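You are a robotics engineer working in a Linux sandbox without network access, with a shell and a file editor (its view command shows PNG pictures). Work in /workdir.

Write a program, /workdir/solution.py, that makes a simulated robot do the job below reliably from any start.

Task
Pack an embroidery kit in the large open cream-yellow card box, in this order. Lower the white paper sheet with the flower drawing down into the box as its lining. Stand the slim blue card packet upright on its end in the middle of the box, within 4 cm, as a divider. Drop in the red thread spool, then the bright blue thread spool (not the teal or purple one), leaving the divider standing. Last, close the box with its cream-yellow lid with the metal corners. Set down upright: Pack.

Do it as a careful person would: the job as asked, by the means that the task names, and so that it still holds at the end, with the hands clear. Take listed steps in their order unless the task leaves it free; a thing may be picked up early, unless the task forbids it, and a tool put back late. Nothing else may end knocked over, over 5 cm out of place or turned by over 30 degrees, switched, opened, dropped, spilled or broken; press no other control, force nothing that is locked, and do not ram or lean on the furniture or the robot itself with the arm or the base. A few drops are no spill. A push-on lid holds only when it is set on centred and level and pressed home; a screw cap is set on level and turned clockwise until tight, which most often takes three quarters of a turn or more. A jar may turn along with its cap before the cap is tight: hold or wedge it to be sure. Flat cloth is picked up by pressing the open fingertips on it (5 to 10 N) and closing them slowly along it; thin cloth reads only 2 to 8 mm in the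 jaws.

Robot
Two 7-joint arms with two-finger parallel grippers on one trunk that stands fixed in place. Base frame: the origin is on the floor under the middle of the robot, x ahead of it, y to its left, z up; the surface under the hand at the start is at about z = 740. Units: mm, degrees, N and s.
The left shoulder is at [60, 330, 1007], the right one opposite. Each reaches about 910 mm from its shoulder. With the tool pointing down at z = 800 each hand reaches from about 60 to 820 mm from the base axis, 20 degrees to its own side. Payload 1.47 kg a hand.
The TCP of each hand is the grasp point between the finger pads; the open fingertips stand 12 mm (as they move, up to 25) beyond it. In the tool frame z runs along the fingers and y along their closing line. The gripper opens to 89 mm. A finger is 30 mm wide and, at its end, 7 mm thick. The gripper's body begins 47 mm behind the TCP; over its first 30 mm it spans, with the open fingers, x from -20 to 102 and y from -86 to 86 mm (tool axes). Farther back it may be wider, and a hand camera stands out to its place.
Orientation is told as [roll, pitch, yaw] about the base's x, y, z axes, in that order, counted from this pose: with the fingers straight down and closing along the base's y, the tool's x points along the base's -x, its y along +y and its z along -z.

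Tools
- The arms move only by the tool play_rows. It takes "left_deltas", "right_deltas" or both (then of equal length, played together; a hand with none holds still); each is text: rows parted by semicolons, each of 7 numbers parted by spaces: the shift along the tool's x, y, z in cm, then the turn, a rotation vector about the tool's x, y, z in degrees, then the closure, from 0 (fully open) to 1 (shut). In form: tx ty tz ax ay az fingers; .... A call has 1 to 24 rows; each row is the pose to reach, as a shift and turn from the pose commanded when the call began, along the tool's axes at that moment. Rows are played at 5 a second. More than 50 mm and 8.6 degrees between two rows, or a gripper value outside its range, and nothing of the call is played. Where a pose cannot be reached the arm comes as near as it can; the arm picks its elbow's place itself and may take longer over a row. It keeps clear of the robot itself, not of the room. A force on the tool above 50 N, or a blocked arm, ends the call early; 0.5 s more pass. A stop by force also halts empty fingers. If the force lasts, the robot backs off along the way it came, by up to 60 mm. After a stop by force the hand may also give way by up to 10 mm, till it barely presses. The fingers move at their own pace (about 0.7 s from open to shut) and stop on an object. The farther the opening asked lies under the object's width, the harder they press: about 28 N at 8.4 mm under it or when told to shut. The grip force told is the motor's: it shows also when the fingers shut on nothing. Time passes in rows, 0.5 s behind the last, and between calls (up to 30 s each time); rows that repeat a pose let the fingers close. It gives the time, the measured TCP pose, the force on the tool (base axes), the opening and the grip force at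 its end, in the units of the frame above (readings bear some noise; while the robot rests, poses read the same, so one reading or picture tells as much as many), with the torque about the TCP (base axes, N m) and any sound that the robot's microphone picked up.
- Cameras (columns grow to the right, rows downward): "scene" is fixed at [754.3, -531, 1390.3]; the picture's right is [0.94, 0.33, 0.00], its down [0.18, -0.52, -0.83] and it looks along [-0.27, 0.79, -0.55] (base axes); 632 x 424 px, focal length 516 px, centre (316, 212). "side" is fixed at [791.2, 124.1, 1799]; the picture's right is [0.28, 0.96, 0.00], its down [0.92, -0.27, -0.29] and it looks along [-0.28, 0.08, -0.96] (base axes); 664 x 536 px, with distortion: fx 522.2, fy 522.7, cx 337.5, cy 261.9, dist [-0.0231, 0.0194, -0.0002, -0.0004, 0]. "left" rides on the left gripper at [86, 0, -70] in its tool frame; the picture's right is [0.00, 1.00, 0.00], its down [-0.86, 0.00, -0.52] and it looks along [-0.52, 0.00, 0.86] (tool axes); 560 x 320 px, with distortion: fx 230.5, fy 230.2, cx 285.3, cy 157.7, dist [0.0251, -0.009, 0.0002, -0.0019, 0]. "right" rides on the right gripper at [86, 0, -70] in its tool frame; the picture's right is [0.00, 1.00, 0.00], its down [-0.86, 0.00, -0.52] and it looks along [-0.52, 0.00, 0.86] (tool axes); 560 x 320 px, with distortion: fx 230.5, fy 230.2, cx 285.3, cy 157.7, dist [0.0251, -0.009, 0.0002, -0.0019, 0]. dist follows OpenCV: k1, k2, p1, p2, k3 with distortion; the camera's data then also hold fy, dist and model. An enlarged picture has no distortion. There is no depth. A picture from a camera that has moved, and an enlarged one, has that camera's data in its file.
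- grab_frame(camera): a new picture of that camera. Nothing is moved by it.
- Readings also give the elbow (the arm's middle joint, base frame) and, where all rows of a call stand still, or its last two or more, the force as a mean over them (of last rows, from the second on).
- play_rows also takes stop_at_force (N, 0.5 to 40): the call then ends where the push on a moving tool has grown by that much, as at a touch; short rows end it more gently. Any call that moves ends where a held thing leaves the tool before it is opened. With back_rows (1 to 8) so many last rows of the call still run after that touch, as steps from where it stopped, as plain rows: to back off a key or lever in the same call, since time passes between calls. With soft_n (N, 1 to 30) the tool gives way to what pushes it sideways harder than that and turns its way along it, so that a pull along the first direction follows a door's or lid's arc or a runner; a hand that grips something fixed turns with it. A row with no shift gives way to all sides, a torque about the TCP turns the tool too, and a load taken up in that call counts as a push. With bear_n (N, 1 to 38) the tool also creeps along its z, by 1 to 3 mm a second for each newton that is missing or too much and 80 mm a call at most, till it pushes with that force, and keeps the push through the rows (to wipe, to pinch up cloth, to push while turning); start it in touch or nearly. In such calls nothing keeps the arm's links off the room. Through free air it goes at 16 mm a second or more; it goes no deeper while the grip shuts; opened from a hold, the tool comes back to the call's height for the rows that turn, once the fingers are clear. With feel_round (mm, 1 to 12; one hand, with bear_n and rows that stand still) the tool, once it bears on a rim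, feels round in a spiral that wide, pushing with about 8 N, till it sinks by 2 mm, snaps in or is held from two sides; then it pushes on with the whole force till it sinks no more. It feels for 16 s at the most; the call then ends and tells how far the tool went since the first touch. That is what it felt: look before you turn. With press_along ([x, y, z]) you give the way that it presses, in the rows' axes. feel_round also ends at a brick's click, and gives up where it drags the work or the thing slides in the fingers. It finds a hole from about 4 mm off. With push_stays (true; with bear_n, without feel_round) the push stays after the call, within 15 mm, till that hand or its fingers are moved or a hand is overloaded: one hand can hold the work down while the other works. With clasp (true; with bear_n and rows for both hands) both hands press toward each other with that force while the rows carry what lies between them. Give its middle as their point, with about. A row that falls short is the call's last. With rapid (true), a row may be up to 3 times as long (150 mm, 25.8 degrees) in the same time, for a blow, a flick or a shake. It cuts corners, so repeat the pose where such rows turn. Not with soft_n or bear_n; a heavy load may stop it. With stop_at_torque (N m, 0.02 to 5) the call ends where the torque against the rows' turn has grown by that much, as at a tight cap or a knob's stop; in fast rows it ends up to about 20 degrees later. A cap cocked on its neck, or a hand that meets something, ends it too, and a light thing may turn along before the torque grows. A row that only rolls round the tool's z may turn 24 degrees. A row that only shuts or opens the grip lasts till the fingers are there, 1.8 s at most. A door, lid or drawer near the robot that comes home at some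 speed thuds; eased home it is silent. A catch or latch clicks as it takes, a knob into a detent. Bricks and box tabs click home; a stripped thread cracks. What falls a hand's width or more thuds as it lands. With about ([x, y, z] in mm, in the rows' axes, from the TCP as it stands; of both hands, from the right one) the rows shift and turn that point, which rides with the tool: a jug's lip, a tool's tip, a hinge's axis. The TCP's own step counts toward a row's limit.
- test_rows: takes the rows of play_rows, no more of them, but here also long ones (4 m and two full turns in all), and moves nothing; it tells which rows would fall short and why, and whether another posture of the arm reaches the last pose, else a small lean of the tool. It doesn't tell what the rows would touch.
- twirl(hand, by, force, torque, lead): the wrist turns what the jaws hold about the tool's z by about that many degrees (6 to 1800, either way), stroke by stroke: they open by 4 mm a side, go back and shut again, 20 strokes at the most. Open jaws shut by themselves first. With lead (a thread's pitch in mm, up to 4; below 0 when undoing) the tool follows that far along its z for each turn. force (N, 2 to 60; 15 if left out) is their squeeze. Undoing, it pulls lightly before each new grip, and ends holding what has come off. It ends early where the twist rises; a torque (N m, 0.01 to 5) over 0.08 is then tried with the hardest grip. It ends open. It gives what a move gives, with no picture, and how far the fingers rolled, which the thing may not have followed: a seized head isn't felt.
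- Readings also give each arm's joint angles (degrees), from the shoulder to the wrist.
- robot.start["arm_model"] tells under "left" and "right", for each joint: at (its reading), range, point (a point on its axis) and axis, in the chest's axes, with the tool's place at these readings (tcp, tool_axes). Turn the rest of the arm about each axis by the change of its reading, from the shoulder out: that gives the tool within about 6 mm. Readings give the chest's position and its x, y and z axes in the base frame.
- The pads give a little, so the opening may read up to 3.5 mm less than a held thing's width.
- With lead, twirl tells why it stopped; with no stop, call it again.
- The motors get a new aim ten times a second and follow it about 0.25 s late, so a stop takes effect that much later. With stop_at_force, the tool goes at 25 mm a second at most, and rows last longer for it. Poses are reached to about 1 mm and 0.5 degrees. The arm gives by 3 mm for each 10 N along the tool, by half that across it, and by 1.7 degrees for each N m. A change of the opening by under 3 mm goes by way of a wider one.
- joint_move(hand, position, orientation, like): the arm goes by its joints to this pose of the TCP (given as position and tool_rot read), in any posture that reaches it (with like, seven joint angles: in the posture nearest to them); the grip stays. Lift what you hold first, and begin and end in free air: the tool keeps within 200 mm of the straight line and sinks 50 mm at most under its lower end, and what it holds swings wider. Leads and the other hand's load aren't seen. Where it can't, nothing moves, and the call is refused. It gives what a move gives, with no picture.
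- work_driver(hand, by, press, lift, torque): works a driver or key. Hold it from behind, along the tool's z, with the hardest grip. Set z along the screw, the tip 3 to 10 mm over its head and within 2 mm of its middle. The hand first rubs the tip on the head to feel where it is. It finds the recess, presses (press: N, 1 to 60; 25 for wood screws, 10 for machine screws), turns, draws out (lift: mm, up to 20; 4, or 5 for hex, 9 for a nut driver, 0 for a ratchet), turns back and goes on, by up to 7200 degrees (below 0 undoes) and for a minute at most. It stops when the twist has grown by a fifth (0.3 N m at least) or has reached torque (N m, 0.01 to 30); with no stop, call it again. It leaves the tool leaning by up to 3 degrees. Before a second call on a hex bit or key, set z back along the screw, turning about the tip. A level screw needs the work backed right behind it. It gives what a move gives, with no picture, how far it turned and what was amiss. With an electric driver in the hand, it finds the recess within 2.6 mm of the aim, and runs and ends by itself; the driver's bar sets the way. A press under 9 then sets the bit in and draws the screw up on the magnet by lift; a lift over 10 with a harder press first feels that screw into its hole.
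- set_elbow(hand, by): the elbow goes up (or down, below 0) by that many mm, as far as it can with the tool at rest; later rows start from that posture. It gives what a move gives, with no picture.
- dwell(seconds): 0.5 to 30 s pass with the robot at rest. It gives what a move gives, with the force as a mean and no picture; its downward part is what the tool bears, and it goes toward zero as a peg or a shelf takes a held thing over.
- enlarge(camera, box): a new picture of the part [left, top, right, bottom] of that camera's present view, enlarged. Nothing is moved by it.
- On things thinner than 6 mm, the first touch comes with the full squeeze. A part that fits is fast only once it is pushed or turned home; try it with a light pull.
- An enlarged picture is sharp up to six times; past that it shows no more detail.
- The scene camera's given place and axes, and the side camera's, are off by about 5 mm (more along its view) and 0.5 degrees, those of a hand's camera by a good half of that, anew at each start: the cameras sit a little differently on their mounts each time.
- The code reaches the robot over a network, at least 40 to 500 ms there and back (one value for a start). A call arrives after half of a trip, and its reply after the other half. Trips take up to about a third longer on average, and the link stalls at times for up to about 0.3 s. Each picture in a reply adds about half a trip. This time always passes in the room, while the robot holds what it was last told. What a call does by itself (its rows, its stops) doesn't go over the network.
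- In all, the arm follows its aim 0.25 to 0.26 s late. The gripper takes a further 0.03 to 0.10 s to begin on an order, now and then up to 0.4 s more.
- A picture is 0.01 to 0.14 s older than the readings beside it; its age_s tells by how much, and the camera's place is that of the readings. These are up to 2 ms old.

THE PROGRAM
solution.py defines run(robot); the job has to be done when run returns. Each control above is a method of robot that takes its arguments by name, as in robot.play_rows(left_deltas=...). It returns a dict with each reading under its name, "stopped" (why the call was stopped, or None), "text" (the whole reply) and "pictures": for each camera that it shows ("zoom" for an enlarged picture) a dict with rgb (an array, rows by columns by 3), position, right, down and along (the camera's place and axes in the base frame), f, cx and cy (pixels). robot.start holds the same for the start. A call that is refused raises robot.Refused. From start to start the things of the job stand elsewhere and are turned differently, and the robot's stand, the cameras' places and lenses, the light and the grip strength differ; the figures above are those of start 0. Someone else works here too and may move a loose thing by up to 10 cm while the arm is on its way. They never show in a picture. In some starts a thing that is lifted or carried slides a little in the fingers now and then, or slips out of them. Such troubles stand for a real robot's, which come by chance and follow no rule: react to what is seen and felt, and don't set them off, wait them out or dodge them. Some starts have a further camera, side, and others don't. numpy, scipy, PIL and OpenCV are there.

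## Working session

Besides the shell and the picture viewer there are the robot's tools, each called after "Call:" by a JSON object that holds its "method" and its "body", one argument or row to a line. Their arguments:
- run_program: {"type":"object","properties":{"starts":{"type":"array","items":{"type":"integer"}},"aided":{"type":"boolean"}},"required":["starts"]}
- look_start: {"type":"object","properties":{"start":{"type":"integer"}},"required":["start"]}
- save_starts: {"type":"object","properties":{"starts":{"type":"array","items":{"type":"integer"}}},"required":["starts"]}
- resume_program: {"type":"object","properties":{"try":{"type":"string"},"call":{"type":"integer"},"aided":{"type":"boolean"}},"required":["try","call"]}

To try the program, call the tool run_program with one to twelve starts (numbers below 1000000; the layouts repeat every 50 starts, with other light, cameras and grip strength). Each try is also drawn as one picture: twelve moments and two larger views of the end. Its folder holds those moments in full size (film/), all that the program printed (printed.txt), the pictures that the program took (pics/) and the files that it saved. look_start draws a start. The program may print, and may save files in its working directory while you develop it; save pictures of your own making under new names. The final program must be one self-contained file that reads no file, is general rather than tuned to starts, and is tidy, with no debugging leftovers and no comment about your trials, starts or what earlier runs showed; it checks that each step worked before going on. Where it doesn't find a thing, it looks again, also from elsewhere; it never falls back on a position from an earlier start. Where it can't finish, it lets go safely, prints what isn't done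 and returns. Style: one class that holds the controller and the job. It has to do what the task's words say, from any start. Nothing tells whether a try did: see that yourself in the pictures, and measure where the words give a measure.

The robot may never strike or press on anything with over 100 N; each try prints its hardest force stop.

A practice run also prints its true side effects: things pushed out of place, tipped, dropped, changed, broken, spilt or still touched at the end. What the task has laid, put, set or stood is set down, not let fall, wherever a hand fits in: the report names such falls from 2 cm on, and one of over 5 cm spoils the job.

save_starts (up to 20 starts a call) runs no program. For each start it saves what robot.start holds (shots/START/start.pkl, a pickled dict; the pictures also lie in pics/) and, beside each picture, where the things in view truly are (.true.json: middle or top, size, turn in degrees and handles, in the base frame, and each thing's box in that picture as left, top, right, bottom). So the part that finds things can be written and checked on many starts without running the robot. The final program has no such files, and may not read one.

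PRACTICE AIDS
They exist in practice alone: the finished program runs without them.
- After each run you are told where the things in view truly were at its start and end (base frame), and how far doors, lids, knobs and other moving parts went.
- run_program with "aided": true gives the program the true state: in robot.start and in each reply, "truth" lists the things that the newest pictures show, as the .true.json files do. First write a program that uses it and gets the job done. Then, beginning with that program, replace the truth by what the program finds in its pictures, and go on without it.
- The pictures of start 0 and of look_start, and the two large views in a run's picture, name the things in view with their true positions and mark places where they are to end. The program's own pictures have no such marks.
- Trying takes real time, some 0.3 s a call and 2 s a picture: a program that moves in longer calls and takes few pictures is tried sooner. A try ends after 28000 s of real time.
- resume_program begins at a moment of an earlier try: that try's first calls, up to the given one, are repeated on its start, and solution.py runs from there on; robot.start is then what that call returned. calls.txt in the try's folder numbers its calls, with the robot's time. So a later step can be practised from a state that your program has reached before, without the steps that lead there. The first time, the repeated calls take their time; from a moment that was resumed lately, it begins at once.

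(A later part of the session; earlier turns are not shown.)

```bash
cd /workdir; cat src/15_vision.py src/20_eye.py
```

```text
    # ------------------------------------------------------------------ pictures

    def view(self, camera, picture):
        """A picture freed of distortion and colour cast, with its camera and the pixels that the hand leaves free."""
        lens = np.array([[picture["f"], 0, picture["cx"]], [0, picture.get("fy", picture["f"]), picture["cy"]], [0, 0, 1]])
        rgb = np.asarray(picture["rgb"], np.float32)
        image = cv2.undistort(np.dstack([rgb, np.ones_like(rgb[..., 0])]), lens, vec(*picture.get("dist", [0] * 5)))
        low, high = rgb.min(axis=2), rgb.max(axis=2)
        neutral = rgb[(low > 130) & (high < 250) & (low > 0.83 * high)]
        if len(neutral) > self.white[camera][0]:
            self.white[camera] = (len(neutral), np.median(neutral / neutral.mean(axis=1, keepdims=True), axis=0))
        view = Record(camera=camera, lens=lens, origin=vec(*picture["position"]), layers={},
                      axes=np.column_stack([picture["right"], picture["down"], picture["along"]]),
                      rgb=image[..., :3], free=(image[..., 3] > 0.99).astype(np.uint8))
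        p, R = self.pose(camera)
        blocks = self.hand_blocks(self.state[camera + "_opening"])
        load = [np.array(list(product(*self.BULK[self.carrying])))] if self.carrying else []
        for points in blocks[:2] + [np.vstack(blocks[2:6])] + load:
            cover = self.silhouette(view, p + points @ R.T)
            cv2.fillConvexPoly(view.free, cover, 0)
            cv2.polylines(view.free, [cover], True, 0, int(lens[0, 0] / 12))
        return view

    def camera_pose(self, view):
        """The camera's place and axes, corrected by what is known about its mount."""
        mount = self.mount[view.camera]
        return view.origin + view.axes @ mount[:3], view.axes @ turned(mount[3:])

    def project(self, view, points):
        origin, axes = self.camera_pose(view)
        local = (points - origin) @ axes
        return local[..., :2] / np.maximum(local[..., 2:], 1.0) * view.lens.diagonal()[:2] + view.lens[:2, 2]

    def silhouette(self, view, points):
        return cv2.convexHull(np.clip(self.project(view, points), -3000, 3000).astype(np.int32))

    def unproject(self, view, pixel, height):
        origin, axes = self.camera_pose(view)
        ray = axes @ np.linalg.solve(view.lens, vec(*pixel, 1))
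        return origin + ray * (height - origin[2]) / min(ray[2], -0.05)

    @staticmethod
    def sample(layer, pixels):
        return map_coordinates(layer, [pixels[..., 1], pixels[..., 0]], output=float, order=1)

    def colour(self, view, name):
        """Where a picture has a thing's colour (for the sheet, its ink), from 0 to 1."""
        rgb = cv2.GaussianBlur(view.rgb, (0, 0), 0.6)
        rgb = np.where(rgb.max(axis=2, keepdims=True) > 252, rgb, rgb / self.white[view.camera][1]).astype(np.float32)
        hue, saturation, value = cv2.split(cv2.cvtColor(rgb, cv2.COLOR_RGB2HSV))
        red, green, blue = cv2.split(rgb)
        if name in self.COLOUR:
            middle, spread, palest = self.COLOUR[name]
            coloured = (np.abs(wrapped(hue - middle)) < spread) & (saturation > palest) & (value > 25)
            if name == "packet" and "box" in self.things:
                # The warm light inside the box turns the packet's printed face grey.
                opening = self.silhouette(view, self.corners("box", self.things["box"])[1::2])
                inside = cv2.fillConvexPoly(np.zeros_like(view.free), opening, 1) > 0
                coloured |= inside & (green + 15 > 1.16 * red) & (saturation < 0.25) & (value < 150)
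            return coloured
        if name == "sheet":
            grey, patch = rgb.mean(axis=2), np.ones((7, 7), np.uint8)
            paper = cv2.morphologyEx(grey, cv2.MORPH_CLOSE, patch)
            blank = (paper > 100) & (saturation < 0.2) & (cv2.morphologyEx(paper, cv2.MORPH_GRADIENT, patch) < 25)
            return np.clip((paper - grey - 4) / 8, 0, 1) * cv2.erode(blank.astype(np.uint8), patch)
        return (green - blue - 0.7 * (red - green) > 0.09 * green) & (red > green - 4) & (saturation < 0.68) & (value > 70)

    def layer(self, view, name, blur=0.0):
        """A thing's colour in the free part of a picture, blurred."""
        if (name, blur) not in view.layers:
            free = view.free.astype(np.float32)
            view.layers[name, blur] = (self.colour(view, name) * free).astype(np.float32) if not blur else (
                cv2.GaussianBlur(self.layer(view, name), (0, 0), blur) / np.maximum(cv2.GaussianBlur(free, (0, 0), blur), 0.05))
        return view.layers[name, blur]

    # ------------------------------------------------------------------ things in pictures

    def rim(self, name, thing, eye):
        """The corners of the outline of a thing's coloured part as seen from above, in its own frame."""
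        if name in self.SPOOLS:
            end, radius = self.THREAD[name]
            angles = np.radians(azimuth(((eye - thing.p) @ thing.R)[1:]) + np.linspace(-86, 86, 9))
            arc = np.column_stack([0 * angles + end, radius * np.cos(angles), radius * np.sin(angles)])
            return np.vstack([arc, arc[::-1] * vec(-1, 1, 1)])
        corners = self.corners(name, thing)
        flat = (corners - eye)[:, :2] / np.minimum((corners - eye)[:, 2:], -1.0)
        return (corners[cv2.convexHull(flat.astype(np.float32), returnPoints=False).ravel()] - thing.p) @ thing.R

    def rests(self, name):
        """The ways in which a thing can rest: the height of its middle and its rotation."""
        if name == "lid":
            return [(self.TABLE + height, np.eye(3)) for height in (95, 111, 16)]
        turns = {"box": [(0, 0, 0)], "packet": [(0, 0, 0), (90, 0, 0), (0, 90, 0)]}.get(name, [(0, 0, 0), (0, 90, 0)])
        return [(self.TABLE + np.abs(turned(turn)[2]) @ self.SIZE[name] / 2, turned(turn)) for turn in turns]

    def outline(self, view, name, thing):
        """The visible points of a thing's outline in its own frame, and what part of the whole outline they are."""
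        ring = self.rim(name, thing, view.origin)
        ring = np.vstack([ring, ring[:1]])
        way = np.append(0, np.cumsum(np.linalg.norm(np.diff(ring, axis=0), axis=1)))
        steps = np.linspace(0, way[-1], 120, endpoint=False)
        points = np.column_stack([np.interp(steps, way, column) for column in ring.T])
        if name == "box":
            points = points[points[:, 2] > self.SIZE[name][2] / 2 - 1]
        if name == "lid":
            points = points[np.any(np.abs(points[:, :2]) < self.SIZE[name][:2] / 2 - 35, axis=1)]
        pixels = self.project(view, thing.p + points @ thing.R.T)
        visible = (self.sample(view.free, pixels) > 0.99) & np.all((pixels > 3) & (pixels < vec(*view.free.shape[::-1]) - 4), axis=1)
        return points[visible], visible.sum() / len(steps)

    def misses(self, name, thing, outlines, blur):
        """How far the outlines are from the edge of the thing's colour: 0 on it, up to 1 in size away from it."""
        return np.concatenate([2 * self.sample(self.layer(view, name, blur), self.project(view, thing.p + points @ thing.R.T)) - 1
                               for view, points in outlines])

    @staticmethod
    def shifted(thing, change):
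        """A thing moved by x, y and yaw, and further by z and two tilts if they are given."""
        x, y, yaw, z, *tilt = np.pad(change, (0, 6 - len(change)))
        return Record(p=thing.p + vec(x, y, z), R=turned([*tilt, 0]) @ yawed(yaw) @ thing.R, yaw=thing.yaw + yaw)

    def fit(self, name, thing, views, blurs, freedom=3):
        """Moves a thing till its outline lies on the edges in the views; rates the match and how much of it shows."""
        for blur in blurs:
            outlines = [(view, self.outline(view, name, thing)[0]) for view in views]
            thing = self.shifted(thing, least_squares(
                lambda change: np.append(self.misses(name, self.shifted(thing, change), outlines, blur), change / 50),
                np.zeros(freedom), x_scale=4.0, max_nfev=12, ftol=1e-3).x)
        points, shown = zip(*(self.outline(view, name, thing) for view in views))
        hits = 1 - np.abs(self.misses(name, thing, list(zip(views, points)), self.tolerance))
        sides = np.abs(np.vstack(points)[:, :2] / self.SIZE[name][:2]).argmax(axis=1)
        groups = [hits[sides == 0], hits[sides == 1]] if name in self.LARGE else [hits]
        thing.match, thing.shown = min(group.sum() / max(len(group), 8) for group in groups), max(shown)
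        return thing

    def calibrate(self, sightings):
        """Fits the cameras' mounts, together with the things seen, to (name, thing, views) sightings."""
        def unpack(values):
            self.mount = dict(zip(self.HANDS, values[:12].reshape(2, 6) * self.MOUNT_PLAY))
            return [self.shifted(thing, change) for (_, thing, _), change in zip(sightings, values[12:].reshape(-1, 3))]

        values = np.append([self.mount[hand] / self.MOUNT_PLAY for hand in self.HANDS], np.zeros(3 * len(sightings)))
        for blur in (4, 2.5, 1.5):
            outlines = [[(view, self.outline(view, name, thing)[0]) for view in views]
                        for (name, _, views), thing in zip(sightings, unpack(values))]
            values = least_squares(lambda values: np.concatenate([values[:12], values[12:] / 50] + [
                self.misses(name, thing, outline, blur) for (name, _, _), thing, outline in zip(sightings, unpack(values), outlines)]),
                values, ftol=1e-4, method="lm").x
        self.tolerance = 2.0
        return unpack(values)

    def drawings(self, view):
        """Poses of the sheet, from matching the daisy with its leaf and caption to the ink in a view."""
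        x, y = np.mgrid[-50:51:2.0, -72:73:2.0].reshape(2, -1)
        points, blossom = np.column_stack([x, y, 0 * x]), vec(9, 15, 0)
        drawing = np.interp(np.linalg.norm(points - blossom, axis=1), [5, 8, 22, 33], [0, 1, 0.8, 0])
        for start, end, width in (((-39.5, 26), (-39.5, 62), 5), ((-16, -21), (-3, -37), 6), ((-20, -14), (-34, -46), 2)):
            stroke = np.linspace(start, end, 15)
            drawing += np.exp(-(np.hypot(x - stroke[:, :1], y - stroke[:, 1:]).min(axis=0) / width) ** 4)

        def unlikeness(pose):
            pixels = self.project(view, vec(*pose[:2], self.TABLE + 1) + (points - blossom) @ yawed(pose[2]).T)
            free = self.sample(view.free, pixels)
            ink = self.sample(self.layer(view, "sheet", 1.2), pixels)
            ink, expected = ((values - values @ free / (free.sum() + 1)) * free for values in (ink, drawing))
            return -(ink @ expected) / (np.linalg.norm(ink) + 0.5) / np.linalg.norm(drawing - drawing.mean())

        found, density = [], self.layer(view, "sheet", 10) * view.free
        while len(found) < 3 and density.max() > 0.01:
            peak = cv2.minMaxLoc(density)[3]
            cv2.circle(density, peak, 30, 0, -1)
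            middle = vec(*self.unproject(view, peak, self.TABLE)[:2], 0)
            start = min((middle + offset for offset in product((-12, 0, 12), (-12, 0, 12), range(0, 360, 15))), key=unlikeness)
            best = minimize(unlikeness, start, method="Nelder-Mead", options=dict(
                initial_simplex=start + 6 * np.eye(4, 3), xatol=0.3, fatol=0.002))
            R = yawed(best.x[2])
            found.append(Record(p=vec(*best.x[:2], self.TABLE) - R @ blossom, R=R, yaw=best.x[2], match=-best.fun, shown=1.0))
        return found

    def blanks(self, view):
        """Poses of the sheet where its drawing is hidden or creased: sharp-edged patches, yellower than the table."""
        rgb = cv2.GaussianBlur(view.rgb, (0, 0), 1.5)
        yellow = (rgb[..., :2].mean(axis=2) - rgb[..., 2]) / np.maximum(rgb.mean(axis=2), 20)
        edges = (cv2.morphologyEx(yellow, cv2.MORPH_GRADIENT, np.ones((5, 5))) > 0.018) * view.free
        found = []
        for level in np.arange(-0.1, 0.2, 0.008):
            patches = cv2.morphologyEx(cv2.inRange(yellow, level, level + 0.12) * view.free, cv2.MORPH_OPEN, np.ones((9, 9)))
            for contour in cv2.findContours(patches, cv2.RETR_LIST, cv2.CHAIN_APPROX_NONE)[0]:
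                if 150 < len(contour) < 1200:
                    ring = np.float32([self.unproject(view, pixel, self.TABLE)[:2] for pixel in contour[::4, 0]])
                    middle, sides, yaw = cv2.minAreaRect(ring)
                    yaw += 90 * (sides[0] > sides[1])
                    match = (cv2.contourArea(ring) / (np.prod(sides) + 1) * self.sample(edges, contour[:, 0]).mean()
                             - np.linalg.norm(sorted(sides) - self.SIZE["sheet"][:2]) / 170
                             - excess(np.linalg.norm(middle - self.things["sheet"].p[:2]), 200, 350))
                    found.append(Record(p=vec(*middle, self.TABLE), R=yawed(yaw), yaw=yaw, match=match, shown=1.0))
        return found

    def rectangles(self, name, views):
        """The two places where a cream rectangle as large as the box or lid shows best at the height of the rim."""
        cell, half = 8.0, self.SIZE[name][:2, None, None] / 2
        grid = np.stack(np.mgrid[0:1100:cell, -650:950:cell, self.RIM - 6:self.RIM - 5], axis=-1)[:, :, 0]
        seen = plan = 0
        for view in views:
            pixels = self.project(view, grid)
            free = self.sample(view.free, pixels)
            seen, plan = seen + free, plan + free * (self.sample(self.layer(view, name, 1.5), pixels) - 0.5)
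        plan, yaws, scores = plan / np.maximum(seen, 1), np.arange(0, 180, 6), []
        for yaw in yaws:
            beyond = (np.abs(np.tensordot(yawed(-yaw)[:2, :2], np.mgrid[-27:28, -27:28] * cell, 1)) - half).max(axis=0)
            inside, around = beyond < 0, (beyond >= 0) & (beyond < 2 * cell)
            scores.append(cv2.filter2D(plan, -1, inside / inside.sum() - around / around.sum(), borderType=cv2.BORDER_CONSTANT))
        best, turn, found = np.max(scores, axis=0), yaws[np.argmax(scores, axis=0)], []
        for _ in range(2):
            at = np.unravel_index(best.argmax(), best.shape)
            found.append((grid[at][:2], float(turn[at])))
            best[np.linalg.norm(grid - grid[at], axis=2) < 150] = -1
        return found

    def blobs(self, name, view):
        """Poses of a small thing, fitted to each patch of its colour that is about as large as it."""
        layer = cv2.morphologyEx(self.layer(view, name), cv2.MORPH_CLOSE, np.ones((3, 3)))
        count, _, stats, middles = cv2.connectedComponentsWithStats(layer.astype(np.uint8))
        found = []
        for blob, (height, R) in product(range(1, count), self.rests(name)):
            p = self.unproject(view, middles[blob], height)
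            area = stats[blob, 4] * ((p - view.origin) @ view.axes[:, 2] / view.lens[0, 0]) ** 2
            if self.in_range(p) and 300 < area < 4 * self.SIZE[name][0] * self.SIZE[name][2]:
                p += UP * (self.support(p) - self.TABLE)
                yaws = [0] if name in self.SPOOLS and abs(R[2, 0]) > 0.5 else range(0, 180, 30)
                blurs = (6, 3) if stats[blob, 4] > 700 else (3,)
                tries = [self.fit(name, Record(p=p, R=yawed(yaw) @ R, yaw=yaw), [view], blurs) for yaw in yaws]
                found.append(self.fit(name, max(tries, key=lambda thing: thing.match), [view], (2, 1.2)))
        return found

    def evenness(self, name, thing, views):
        """Near 1 for the lid's even top, much less for the shaded inside of the open box."""
        points = np.array(list(product(np.linspace(-0.47, 0.47, 21), np.linspace(-0.47, 0.47, 21), [0.5]))) * self.SIZE[name]
        ratios = []
        for view in views:
            pixels = self.project(view, thing.p + points @ thing.R.T)
            cream = pixels[self.sample(self.layer(view, name), pixels) > 0.99]
            if len(cream) > 40:
                blue = self.sample(view.rgb[..., 2], cream)
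                ratios.append(np.percentile(blue, 15) / np.percentile(blue, 85))
        return np.median(ratios) if ratios else np.nan

    def candidates(self, name, views):
        if name == "sheet":
            found = [thing for view in views for thing in self.drawings(view) if self.in_range(thing.p)]
            if name in self.things and all(thing.match < self.CONVINCING[name] for thing in found):
                found = [thing for view in views for thing in self.blanks(view) if self.in_range(thing.p)]
            return found
        if name in self.LARGE:
            return [self.fit(name, Record(p=vec(*middle, height), R=yawed(yaw + turn), yaw=yaw + turn), views, (10, 6, 3, 1.5))
                    for (middle, yaw), turn, (height, _) in product(self.rectangles(name, views), (0, 90), self.rests(name))]
        return [thing for view in views for thing in self.blobs(name, view)]

    def rating(self, name, thing, views, shown):
        """How well a pose explains the views, less so if the thing would have tipped; 0 if it is not convincing."""
        if thing.shown < shown or thing.match < self.CONVINCING[name]:
            return 0.0
        if name in self.LARGE and thing.shown > 0.4 and (self.evenness(name, thing, views) > 0.7) != (name == "lid"):
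            return 0.0
        tipped = abs(thing.R[2] @ (self.things[name].R[2] if name in self.things else UP)) < 0.5
        return thing.match + 0.3 * thing.shown - 0.17 * tipped

    def follow(self, name, views):
        """The rating and the pose that come of fitting a thing from its last pose; a part of its outline will do."""
        thing = self.fit(name, self.things[name], views, (6, 3, 1.5))
        return self.rating(name, thing, views, 0.15 if name in self.LARGE else 0.55), thing

    def recognise(self, name, views):
        """Takes a thing's pose from some views; tells whether it was seen in them."""
        rated = [self.follow(name, views) if name in self.things and name != "sheet" else (0.0, None)]
        if name not in self.LARGE or not rated[0][0]:
            rated += [(self.rating(name, thing, views, 0.45 if name in self.LARGE else 0.8), thing)
                      for thing in self.candidates(name, views)]
        rating, thing = max(rated, key=lambda pair: pair[0])
        if rating:
            self.things[name] = thing
        return rating > 0

    # ------------------------------------------------------------------ looking

    def view_pose(self, hand, target, distance, slant=0.0, swivel=0.0):
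        """A pose whose camera has the target a little above the middle of its picture."""
        heading = azimuth(target - self.shoulder[hand]) + swivel
        for pitch in np.arange(21 + slant, 70, 3):
            R = self.tool(heading, pitch)
            p = target - R @ (self.CAMERA + distance * vec(-0.358, 0, 0.934))
            if self.posture(hand, p, R)[0] <= self.REACH:
                break
        return p, R

    def look(self, hand="left", enlarged=False):
        if enlarged:
            return self.view(hand, self.call("enlarge", camera=hand, box=[140, 30, 420, 190])["pictures"]["zoom"])
        return self.view(hand, self.call("grab_frame", camera=hand)["pictures"][hand])

    def look_at(self, target, distance, hand="left", slant=0.0, swivel=0.0):
        self.travel(*self.view_pose(hand, target, distance, slant, swivel), hand)
        return self.look(hand)

    def find(self, name):
        """Looks for a thing from above its last place, from around it and then all over the table; returns the view."""
        places = [(*self.things[name].p[:2], slant, swivel)
                  for slant, swivel in ((0, 0), (18, 55), (18, -55))] if name in self.things else []
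        places += [(x, y, 0, 0) for x, ys in ((450, (300, 550)), (650, (550, 300, 50)), (450, (50, -200)),
                                              (330, (200, 500)), (760, (400, 150))) for y in ys]
        height, distance = (self.RIM, 350) if name in self.LARGE else (self.TABLE, 340)
        for x, y, slant, swivel in places:
            view = self.look_at(vec(x, y, height), distance, "left", slant, swivel)
            if self.recognise(name, [view, self.look(enlarged=True)] if name == "sheet" else [view]):
                return view
        raise RuntimeError("the %s is not to be seen" % name)

    def redness(self, view):
        """By how much the packet's printed face is redder above its middle than below, times how squarely it shows."""
        packet = self.things["packet"]
        facing = unit(view.origin - packet.p) @ packet.R[:, 1]
        points = np.array(list(product(range(-12, 13, 4), [10 * np.sign(facing)], range(-22, 23, 4))))
        pixels = self.project(view, packet.p + points @ packet.R.T)
        redness = self.sample(view.rgb[..., 0] - view.rgb[..., 1], pixels) * np.sign(points[:, 2])
        return 2 * redness.mean() * abs(facing) * self.sample(view.free, pixels).min()

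    def study_packet(self, first):
        """Looks at the packet from a second side, takes the pose that fits both views, and tells top from foot."""
        seen, points, options = self.things["packet"], self.hand_points(self.OPEN), []
        prisms = self.prisms(("packet",), self.over_box(seen.p))
        for slant, swivel in product((18, 27, 36), range(-120, 121, 20)):
            p, R = self.view_pose("left", seen.p, 340, slant, swivel)
            eye = p + R @ self.CAMERA
            cost = (excess(-abs(unit(eye - seen.p) @ seen.R[:, 1]), -0.55, 0.08) + excess(-np.linalg.norm(eye - first.origin), -120, 30)
                    + 60 * (self.clearance(np.linspace(seen.p, eye, 30), prisms) < 10) + (slant / 30) ** 2)
            options.append(Record(p=p, R=R, gap=None, points=points, cost=cost))
        sight = self.choose(options, prisms, "look at the packet")
        self.travel(sight.p, sight.R)
        views = [first, self.look()]
        poses = [thing for thing in self.candidates("packet", views) + [seen] if np.linalg.norm(thing.p - seen.p) < 90]
        packet = self.things["packet"] = max((self.fit("packet", thing, views, (4, 2, 1.2)) for thing in poses),
                                             key=lambda thing: thing.match)
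        redness = sum(map(self.redness, views))
        self.packet_top = packet.R[:, 2] * np.sign(redness) * (abs(redness) > 6)

    def survey(self):
        """Finds all the things, and calibrates the left camera on the box and the lid."""
        self.grip(0)
        views = [self.look_at(target, distance) for target, distance in (
            (vec(470, 440, 760), 470), (vec(680, 150, 800), 470), (vec(380, -20, 835), 420))]
        for name in self.LARGE:
            seen = views if self.recognise(name, views) else [self.find(name)]
            self.sightings.append((name, self.things[name], seen))
        self.things["box"], self.things["lid"] = self.calibrate(self.sightings)
        for name in self.CONTENTS:
            if not self.recognise(name, views) or name == "packet":
                self.find(name)
        self.spare_place = self.things["sheet"].p

    def displacement(self, name, pose):
        """How far a thing's ends are from where they would be in another pose."""
        thing = self.things[name]
        turn = np.radians(abs(wrapped(thing.yaw - pose.yaw, 180)))
        return np.linalg.norm(thing.p - pose.p) + turn * np.max(self.SIZE[name][:2]) / 2

    def confirms(self, name, view):
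        """Whether a view shows a thing where it is thought to be."""
        rating, pose = self.follow(name, [view])
        return rating > 0 and self.displacement(name, pose) < 20
```

```bash
cd /workdir; cat src/30_job.py
```

```text
    # ------------------------------------------------------------------ taking and placing

    def box_point(self, x, y, height):
        box = self.things["box"]
        return vec(box.p[0], box.p[1], height) + box.R @ vec(x, y, 0)

    def over_box(self, p):
        box = self.things["box"]
        return bool(np.all(np.abs((p - box.p) @ box.R)[:2] < self.SIZE["box"][:2] / 2))

    def in_range(self, p):
        return self.over_box(p) or 150 < p[0] < 810 and abs(p[1]) < 780

    def support(self, p):
        return self.FLOOR if self.over_box(p) else self.TABLE

    def drag(self, name):
        """Draws a thing that the fingers cannot get round into the open, with the shut fingertips on top of it."""
        thing, hand = self.things[name], self.hand_points(0)
        prisms, corners = self.prisms((name,), self.over_box(thing.p)), self.corners(name, thing)
        way = max((yawed(angle)[:, 0] * length for angle, length in product(range(0, 360, 20), (30, 55, 80))),
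                  key=lambda way: self.clearance(corners + way, prisms) - np.linalg.norm(thing.p + way - self.spare_place) / 10)
        spot = thing.p + UP * self.extent(name, UP) / 2 + unit(way) * self.extent(name, unit(way)) / 8
        tools = [(self.tool(heading, pitch), pitch) for heading, pitch in product(range(0, 360, 15), range(-30, 41, 10))]
        push = self.choose([Record(p=vec(*(spot - self.fingertip(0) * R[:, 2])[:2], spot[2] + self.depth(R, 0)), R=R, gap=0,
                                   points=np.vstack([hand, hand + way @ R]), cost=abs(pitch) * 1.5)
                            for R, pitch in tools], prisms, "get at the " + name)
        self.travel(vec(*push.p[:2], self.TRAVEL), push.R, gap=0)
        if not self.descend(push.p + UP * 8, push.R, margin=4) or self.go(push.p - UP * 8, push.R, step=2, stop_at_force=2):
            p, R = self.pose("left")
            self.play({"left": [(p + way * k, R, 0) for k in np.linspace(-0.15, 1, 22).clip(0)]},
                      bear_n=4, press_along=[float(value) for value in -UP @ R])
        self.rise(self.TRAVEL, step=20)
        self.find("box")
        self.find(name)

    def hover(self, name, plan):
        """Brings the hand over a planned pose and looks again, till the thing that the plan is about has stayed put."""
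        for _ in range(8):
            try:
                chosen, before = plan(), self.things[name]
            except RuntimeError:
                if self.carrying:
                    raise
                self.drag(name)
                continue
            above = vec(*chosen.p[:2], self.TRAVEL if self.carrying else max(chosen.p[2] + 100, 882))
            if self.travel(above, chosen.R, gap=chosen.gap, step=25 if self.carrying else 40):
                return None
            if not self.recognise(name, [self.look()]):
                self.find(name)
                if self.displacement(name, before) < 9:
                    self.travel(above, chosen.R, step=25)
            if self.displacement(name, before) < 9:
                turn = yawed(wrapped(self.things[name].yaw - before.yaw, 180))
                chosen.p, chosen.R = self.things[name].p + turn @ (chosen.p - before.p), turn @ chosen.R
                return chosen
        raise RuntimeError("the %s does not stay in one place" % name)

    def descend(self, p, R, margin=6.0):
        """Goes down to a pose, stopping at a touch; tells whether it came within the margin."""
        above = vec(*p[:2], min(self.pose("left")[0][2], self.RIM + 90))
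        if not self.go(above, self.within_reach("left", above, R), step=20):
            self.go(p, R, step=5, stop_at_force=6)
        return np.linalg.norm(self.pose("left")[0] - p) < margin

    def grasps(self, name, pitches):
        """The ways to take a thing by two of its sides, the narrow way round being the cheaper."""
        thing, options = self.things[name], []
        for turn, pitch, play in product((0, 90, 180, 270), pitches, (36, 26, 16)):
            R = self.tool(thing.yaw + turn, pitch)
            width = self.extent(name, R[:, 1])
            height = max(self.support(thing.p) + 2.5 + self.depth(R, width - 4), thing.p[2] + self.extent(name, UP) / 2 - 17)
            if width < 60:
                gap = min(width + play, self.OPEN)
                options.append(Record(p=vec(*(thing.p - 10 * R[:, 2])[:2], height), R=R, pitch=pitch, width=width, gap=gap,
                                      points=self.hand_points(gap), cost=(36 - play) / 5 + 12 * (width > 40)))
        return options

    def holds(self, grasp):
        return abs(self.state["left_opening"] - grasp.width) < 6 and self.state["left_gripper_force"] > 8

    def pick(self, name, plan):
        """Grasps and lifts a thing; returns the grasp if it is in the hand."""
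        grasp = self.hover(name, plan)
        if grasp and self.descend(grasp.p, grasp.R):
            self.grip(grasp.width - 7, rows=6)
            self.grip(0)
            self.carrying = name
            if self.holds(grasp) and not self.rise(self.TRAVEL, step=20) and self.holds(grasp):
                return grasp
        return None

    def lower_into_box(self, plan, margin, held):
        """Takes what the hand holds down to a planned pose in the box; returns the pose if it got there."""
        for _ in range(4):
            place = self.hover("box", plan)
            if not held():
                return None
            if place and self.descend(place.p, place.R, margin):
                return place
            self.rise(self.TRAVEL, step=20)
        raise RuntimeError("something is in the way of the %s" % self.carrying)

    def expect_below(self, name):
        """Notes that a thing has fallen from the hand, so that the search for it begins there."""
        self.things[name] = self.shifted(self.things[name], (self.pose("left")[0] - self.things[name].p)[:2])

    def let_go(self, play):
        """Eases the fingers off what they hold, opens them a little and lifts the hand clear."""
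        width = self.state["left_opening"]
        if self.carrying and width > 6:
            self.grip(width - 5)
            self.grip(min(width + 8, self.OPEN), rows=5)
            self.grip(min(width + play, self.OPEN))
        elif self.carrying:
            self.expect_below(self.carrying)
        self.carrying = None
        self.rise(self.TRAVEL, step=20)

    # ------------------------------------------------------------------ the sheet

    def plan_pinch(self):
        sheet, points = self.things["sheet"], self.hand_points(self.OPEN)
        options = [Record(p=sheet.p + yawed(sheet.yaw) @ vec(shift, 0, 13), R=self.tool(sheet.yaw + flip + skew),
                          gap=self.OPEN, points=points, cost=(shift / 4) ** 2 + (skew / 5) ** 2)
                   for flip, skew, shift in product((0, 180), range(-24, 25, 6), range(-24, 25, 4))]
        return self.choose(options, self.prisms(), "pinch the sheet")

    def pinch(self, grasp, gap):
        """Presses the open fingertips on the sheet and gathers it into a loose bow, which leaves no fold."""
        if not self.descend(grasp.p + UP * 7, grasp.R) or not self.go(grasp.p - UP * 13, grasp.R, step=3, stop_at_force=3):
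            return False
        p, R = self.pose("left")
        self.play({"left": [(p, R, self.OPEN)] * 2}, bear_n=8)
        p, R = self.pose("left")
        self.play({"left": [(p + UP * (self.fingertip(g) - self.fingertip(self.OPEN)), R, g)
                            for g in np.linspace(self.OPEN, gap, 11)[1:]]}, bear_n=8)
        p, R = self.pose("left")
        self.play({"left": [(p + UP * z, R, gap - 22 * np.interp(z, [6, 14, 24, 45], [0, 0.25, 0.55, 1]))
                            for z in (3, 6, 10, 14, 19, 24, 30, 36, 45, 60, 80)]})
        self.rise(self.TRAVEL, step=20)
        return not self.slipped and not any(
            left.match > 0.66 and np.linalg.norm(left.p - grasp.p) < 70 for left in self.drawings(self.look()))

    def lining_height(self, R, gap):
        """The TCP's height at which the sheet, bowed by fingers at this opening, barely reaches the box's floor."""
        return self.FLOOR + self.depth(R, gap) + np.interp(gap, [34, 41, 45, 60, 80, 89], [46, 42, 34, 24, 13, 10])

    def plan_lining(self, hold, skew):
        """The pose in which the held sheet meets the floor, corners first, with room for the hand to open and sink."""
        box, points, options = self.things["box"], self.hand_points(self.OPEN), []
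        for turn, pitch in product(range(0, 360, 15), (7, 11, 15, 20)):
            R = self.tool(box.yaw + turn, pitch)
            cost = (wrapped(turn + skew, 180) / 10) ** 2 + ((pitch - 7) / 5) ** 2
            for x, y in product(range(-30, 31, 10), (-24, 0, 24)):
                p = self.box_point(x, y, self.lining_height(R, self.OPEN)) - yawed(box.yaw + turn) @ hold
                options.append(Record(p=p, R=R, gap=None, points=points, cost=cost + (x / 14) ** 2 + (y / 24) ** 2))
        place = self.choose(options, self.prisms(hollow=True), "lower the sheet into the box")
        place.p = vec(*place.p[:2], self.lining_height(place.R, self.gap["left"]))
        return place

    def unfold(self):
        """Sinks the fingers as they open, so that the sheet spreads out flat under them without being pressed."""
        p, R = self.pose("left")
        for gaps in (np.linspace(self.gap["left"], 41, 3), np.linspace(41, self.OPEN, 15)):
            self.play({"left": [(vec(p[0], p[1], self.lining_height(R, gap)), R, gap) for gap in gaps[1:]]}, stop_at_force=4)
        self.grip(self.OPEN)
        self.go(self.pose("left")[0] + UP * 25, step=4)

    def lay_sheet(self, attempt):
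        self.slipped = False
        grasp = self.hover("sheet", self.plan_pinch)
        if grasp and self.pinch(grasp, 56 if attempt < 5 else 50):
            self.carrying = "sheet"
            sheet, heading = self.things["sheet"], azimuth(grasp.R[:, 0])
            hold = (sheet.p - grasp.p) @ yawed(heading) * vec(1, 1, 0)
            if self.lower_into_box(lambda: self.plan_lining(hold, sheet.yaw - heading), 15, lambda: not self.slipped):
                self.unfold()
            self.carrying = None
        if self.slipped:
            self.expect_below("sheet")
        self.grip(self.OPEN)
        self.rise(self.TRAVEL, step=20)

    def lined(self, view):
        """Whether a good part of the sheet shows on the floor of the box."""
        floor = np.array([self.box_point(x, y, self.FLOOR) for x in range(-100, 101, 5) for y in range(-135, 136, 5)])
        pixels = self.project(view, floor)
        paper = (self.sample(self.layer(view, "box"), pixels) < 0.1) & (self.sample(view.rgb.min(axis=2) * view.free, pixels) > 100)
        return 25 * paper.sum() > 0.35 * np.prod(self.SIZE["sheet"][:2])

    # ------------------------------------------------------------------ the packet

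    def upright(self):
        return abs(self.things["packet"].R[2, 2]) > 0.9

    def plan_standing(self, grasp, in_box):
        """A pose 12 mm above the one in which the held packet rests in the box's middle, or on a spare place.

        A packet that stays lying is turned so that its top is easy to get at.
        """
        box, options = self.things["box"], []
        points = np.vstack([self.hand_points(grasp.width + 30), grasp.corners])
        feet = [self.box_point(0, 0, self.FLOOR)] if in_box else [
            self.spare_place + vec(x, y, 0) for x, y in product((0, -50, 50), repeat=2)]
        handy = yawed(azimuth(self.spare_place - self.shoulder["left"]) + 150)[:, 0]
        for foot, turn in product(feet, range(0, 360, 10)):
            R = self.tool(box.yaw + turn, grasp.final)
            cost = ((wrapped(turn, 90 if grasp.width > 40 else 180) / 30) ** 2 if in_box
                    else np.linalg.norm(foot - feet[0]) / 50 - 12 * (R @ grasp.top) @ handy)
            options.append(Record(p=foot - yawed(box.yaw + turn) @ grasp.hold + UP * 12, R=R, gap=0, points=points, cost=cost))
        return self.choose(options, self.prisms(("packet",), in_box), "set the packet down")

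    def packet_grasp(self, grasp, shift, top):
        """A grasp moved along the packet, with the pitch and the hold at which the given side of the packet is on top."""
        packet, p = self.things["packet"], grasp.p + shift
        final = grasp.pitch if top[2] > 0.5 else grasp.pitch - 90 * np.sign(grasp.pitch)
        foot = packet.p - top * self.extent("packet", top) / 2
        return Record(**{**vars(grasp), "p": p}, final=final, hold=self.tool(0, final) @ ((foot - p) @ grasp.R),
                      corners=(self.corners("packet", packet) - p) @ grasp.R, top=self.packet_top @ grasp.R)

    def plan_packet(self):
        """A grasp at the packet's top; if it lies, a slanted one, from which a quarter turn stands it up.

        Where there is no room for that, any grasp will do that gets it into the open.
        """
        packet, upright, options, costs = self.things["packet"], self.upright(), [], {}
        for grasp in self.grasps("packet", (0, 5, 10, 15, 20, -10) if upright else (-35, -25, -15, 50, 60, 70)):
            top = UP if upright else -np.sign(grasp.pitch) * unit(grasp.R[:, 0] * vec(1, 1, 0))
            if not upright and top @ self.packet_top < 0.5:
                continue
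            grasp = self.packet_grasp(grasp, top * 35 * (not upright), top)
            if grasp.pitch not in costs:
                try:
                    costs[grasp.pitch] = self.plan_standing(grasp, upright).cost
                except RuntimeError:
                    costs[grasp.pitch] = np.inf
            grasp.cost += costs[grasp.pitch] + ((abs(grasp.final) - 45 * (not upright)) / 12) ** 2
            options.append(grasp)
        for grasp, shift in product([] if upright else self.grasps("packet", range(-20, 31, 10)), range(-36, 37, 18)):
            options.append(self.packet_grasp(grasp, packet.R[:, 2] * shift, UP))
            options[-1].cost += 70 + (grasp.pitch / 15) ** 2 + (shift / 20) ** 2
        return self.choose(options, self.prisms(("packet",), self.over_box(packet.p)), "grasp the packet")

    def stand_packet(self, attempt):
        grasp, place = self.pick("packet", self.plan_packet), None
        if grasp and self.upright():
            place = self.lower_into_box(lambda: self.plan_standing(grasp, True), 15, lambda: self.holds(grasp))
        elif grasp:
            place = self.plan_standing(grasp, False)
            self.travel(vec(*place.p[:2], self.TRAVEL), place.R, step=25)
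            self.descend(place.p, place.R)
        if place and self.holds(grasp):
            self.go(place.p - UP * 30, place.R, step=1.5, stop_at_force=3)
            packet = self.things["packet"]
            self.things["packet"] = Record(
                p=place.p + place.R @ grasp.corners.mean(axis=0) - UP * 12, R=place.R @ grasp.R.T @ packet.R,
                yaw=packet.yaw + azimuth(place.R[:, 1]) - azimuth(grasp.R[:, 1]))
        self.let_go(30)

    # ------------------------------------------------------------------ the spools

    def plan_spool(self, name):
        options = self.grasps(name, (0, 10, 20, -10, 30))
        for grasp in options:
            grasp.cost += ((grasp.pitch - 8) / 10) ** 2
        return self.choose(options, self.prisms((name,), self.over_box(self.things[name].p)), "grasp the " + name)

    def plan_drop(self, name, grasp):
        """A pose just over the box's floor, well away from the divider."""
        box, options = self.things["box"], []
        points = np.vstack([self.hand_points(grasp.width + 12), list(product((-30, 0, 30), (-15, 15), (0, 28)))])
        places = [(self.box_point(x, y, self.FLOOR + grasp.p[2] - self.TABLE + 3), (x / 60) ** 2 + ((abs(y) - 85) / 20) ** 2)
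                  for x, y in product((-60, -30, 0, 30, 60), (-95, -80, -65, 65, 80, 95))]
        for turn, pitch in product(range(0, 360, 15), (0, 15, 30)):
            R = self.tool(box.yaw + turn, pitch)
            options += [Record(p=p + UP * (0.3 * pitch + fall), R=R, gap=0, points=points, cost=cost + (pitch / 15) ** 2 + (fall / 10) ** 2)
                        for (p, cost), fall in product(places, (0, 15, 30))]
        return self.choose(options, self.prisms((name,), hollow=True), "put the %s into the box" % name)

    def drop_spool(self, name):
        grasp = self.pick(name, lambda: self.plan_spool(name))
        if grasp:
            self.lower_into_box(lambda: self.plan_drop(name, grasp), 20, lambda: self.holds(grasp))
        self.let_go(12)
```

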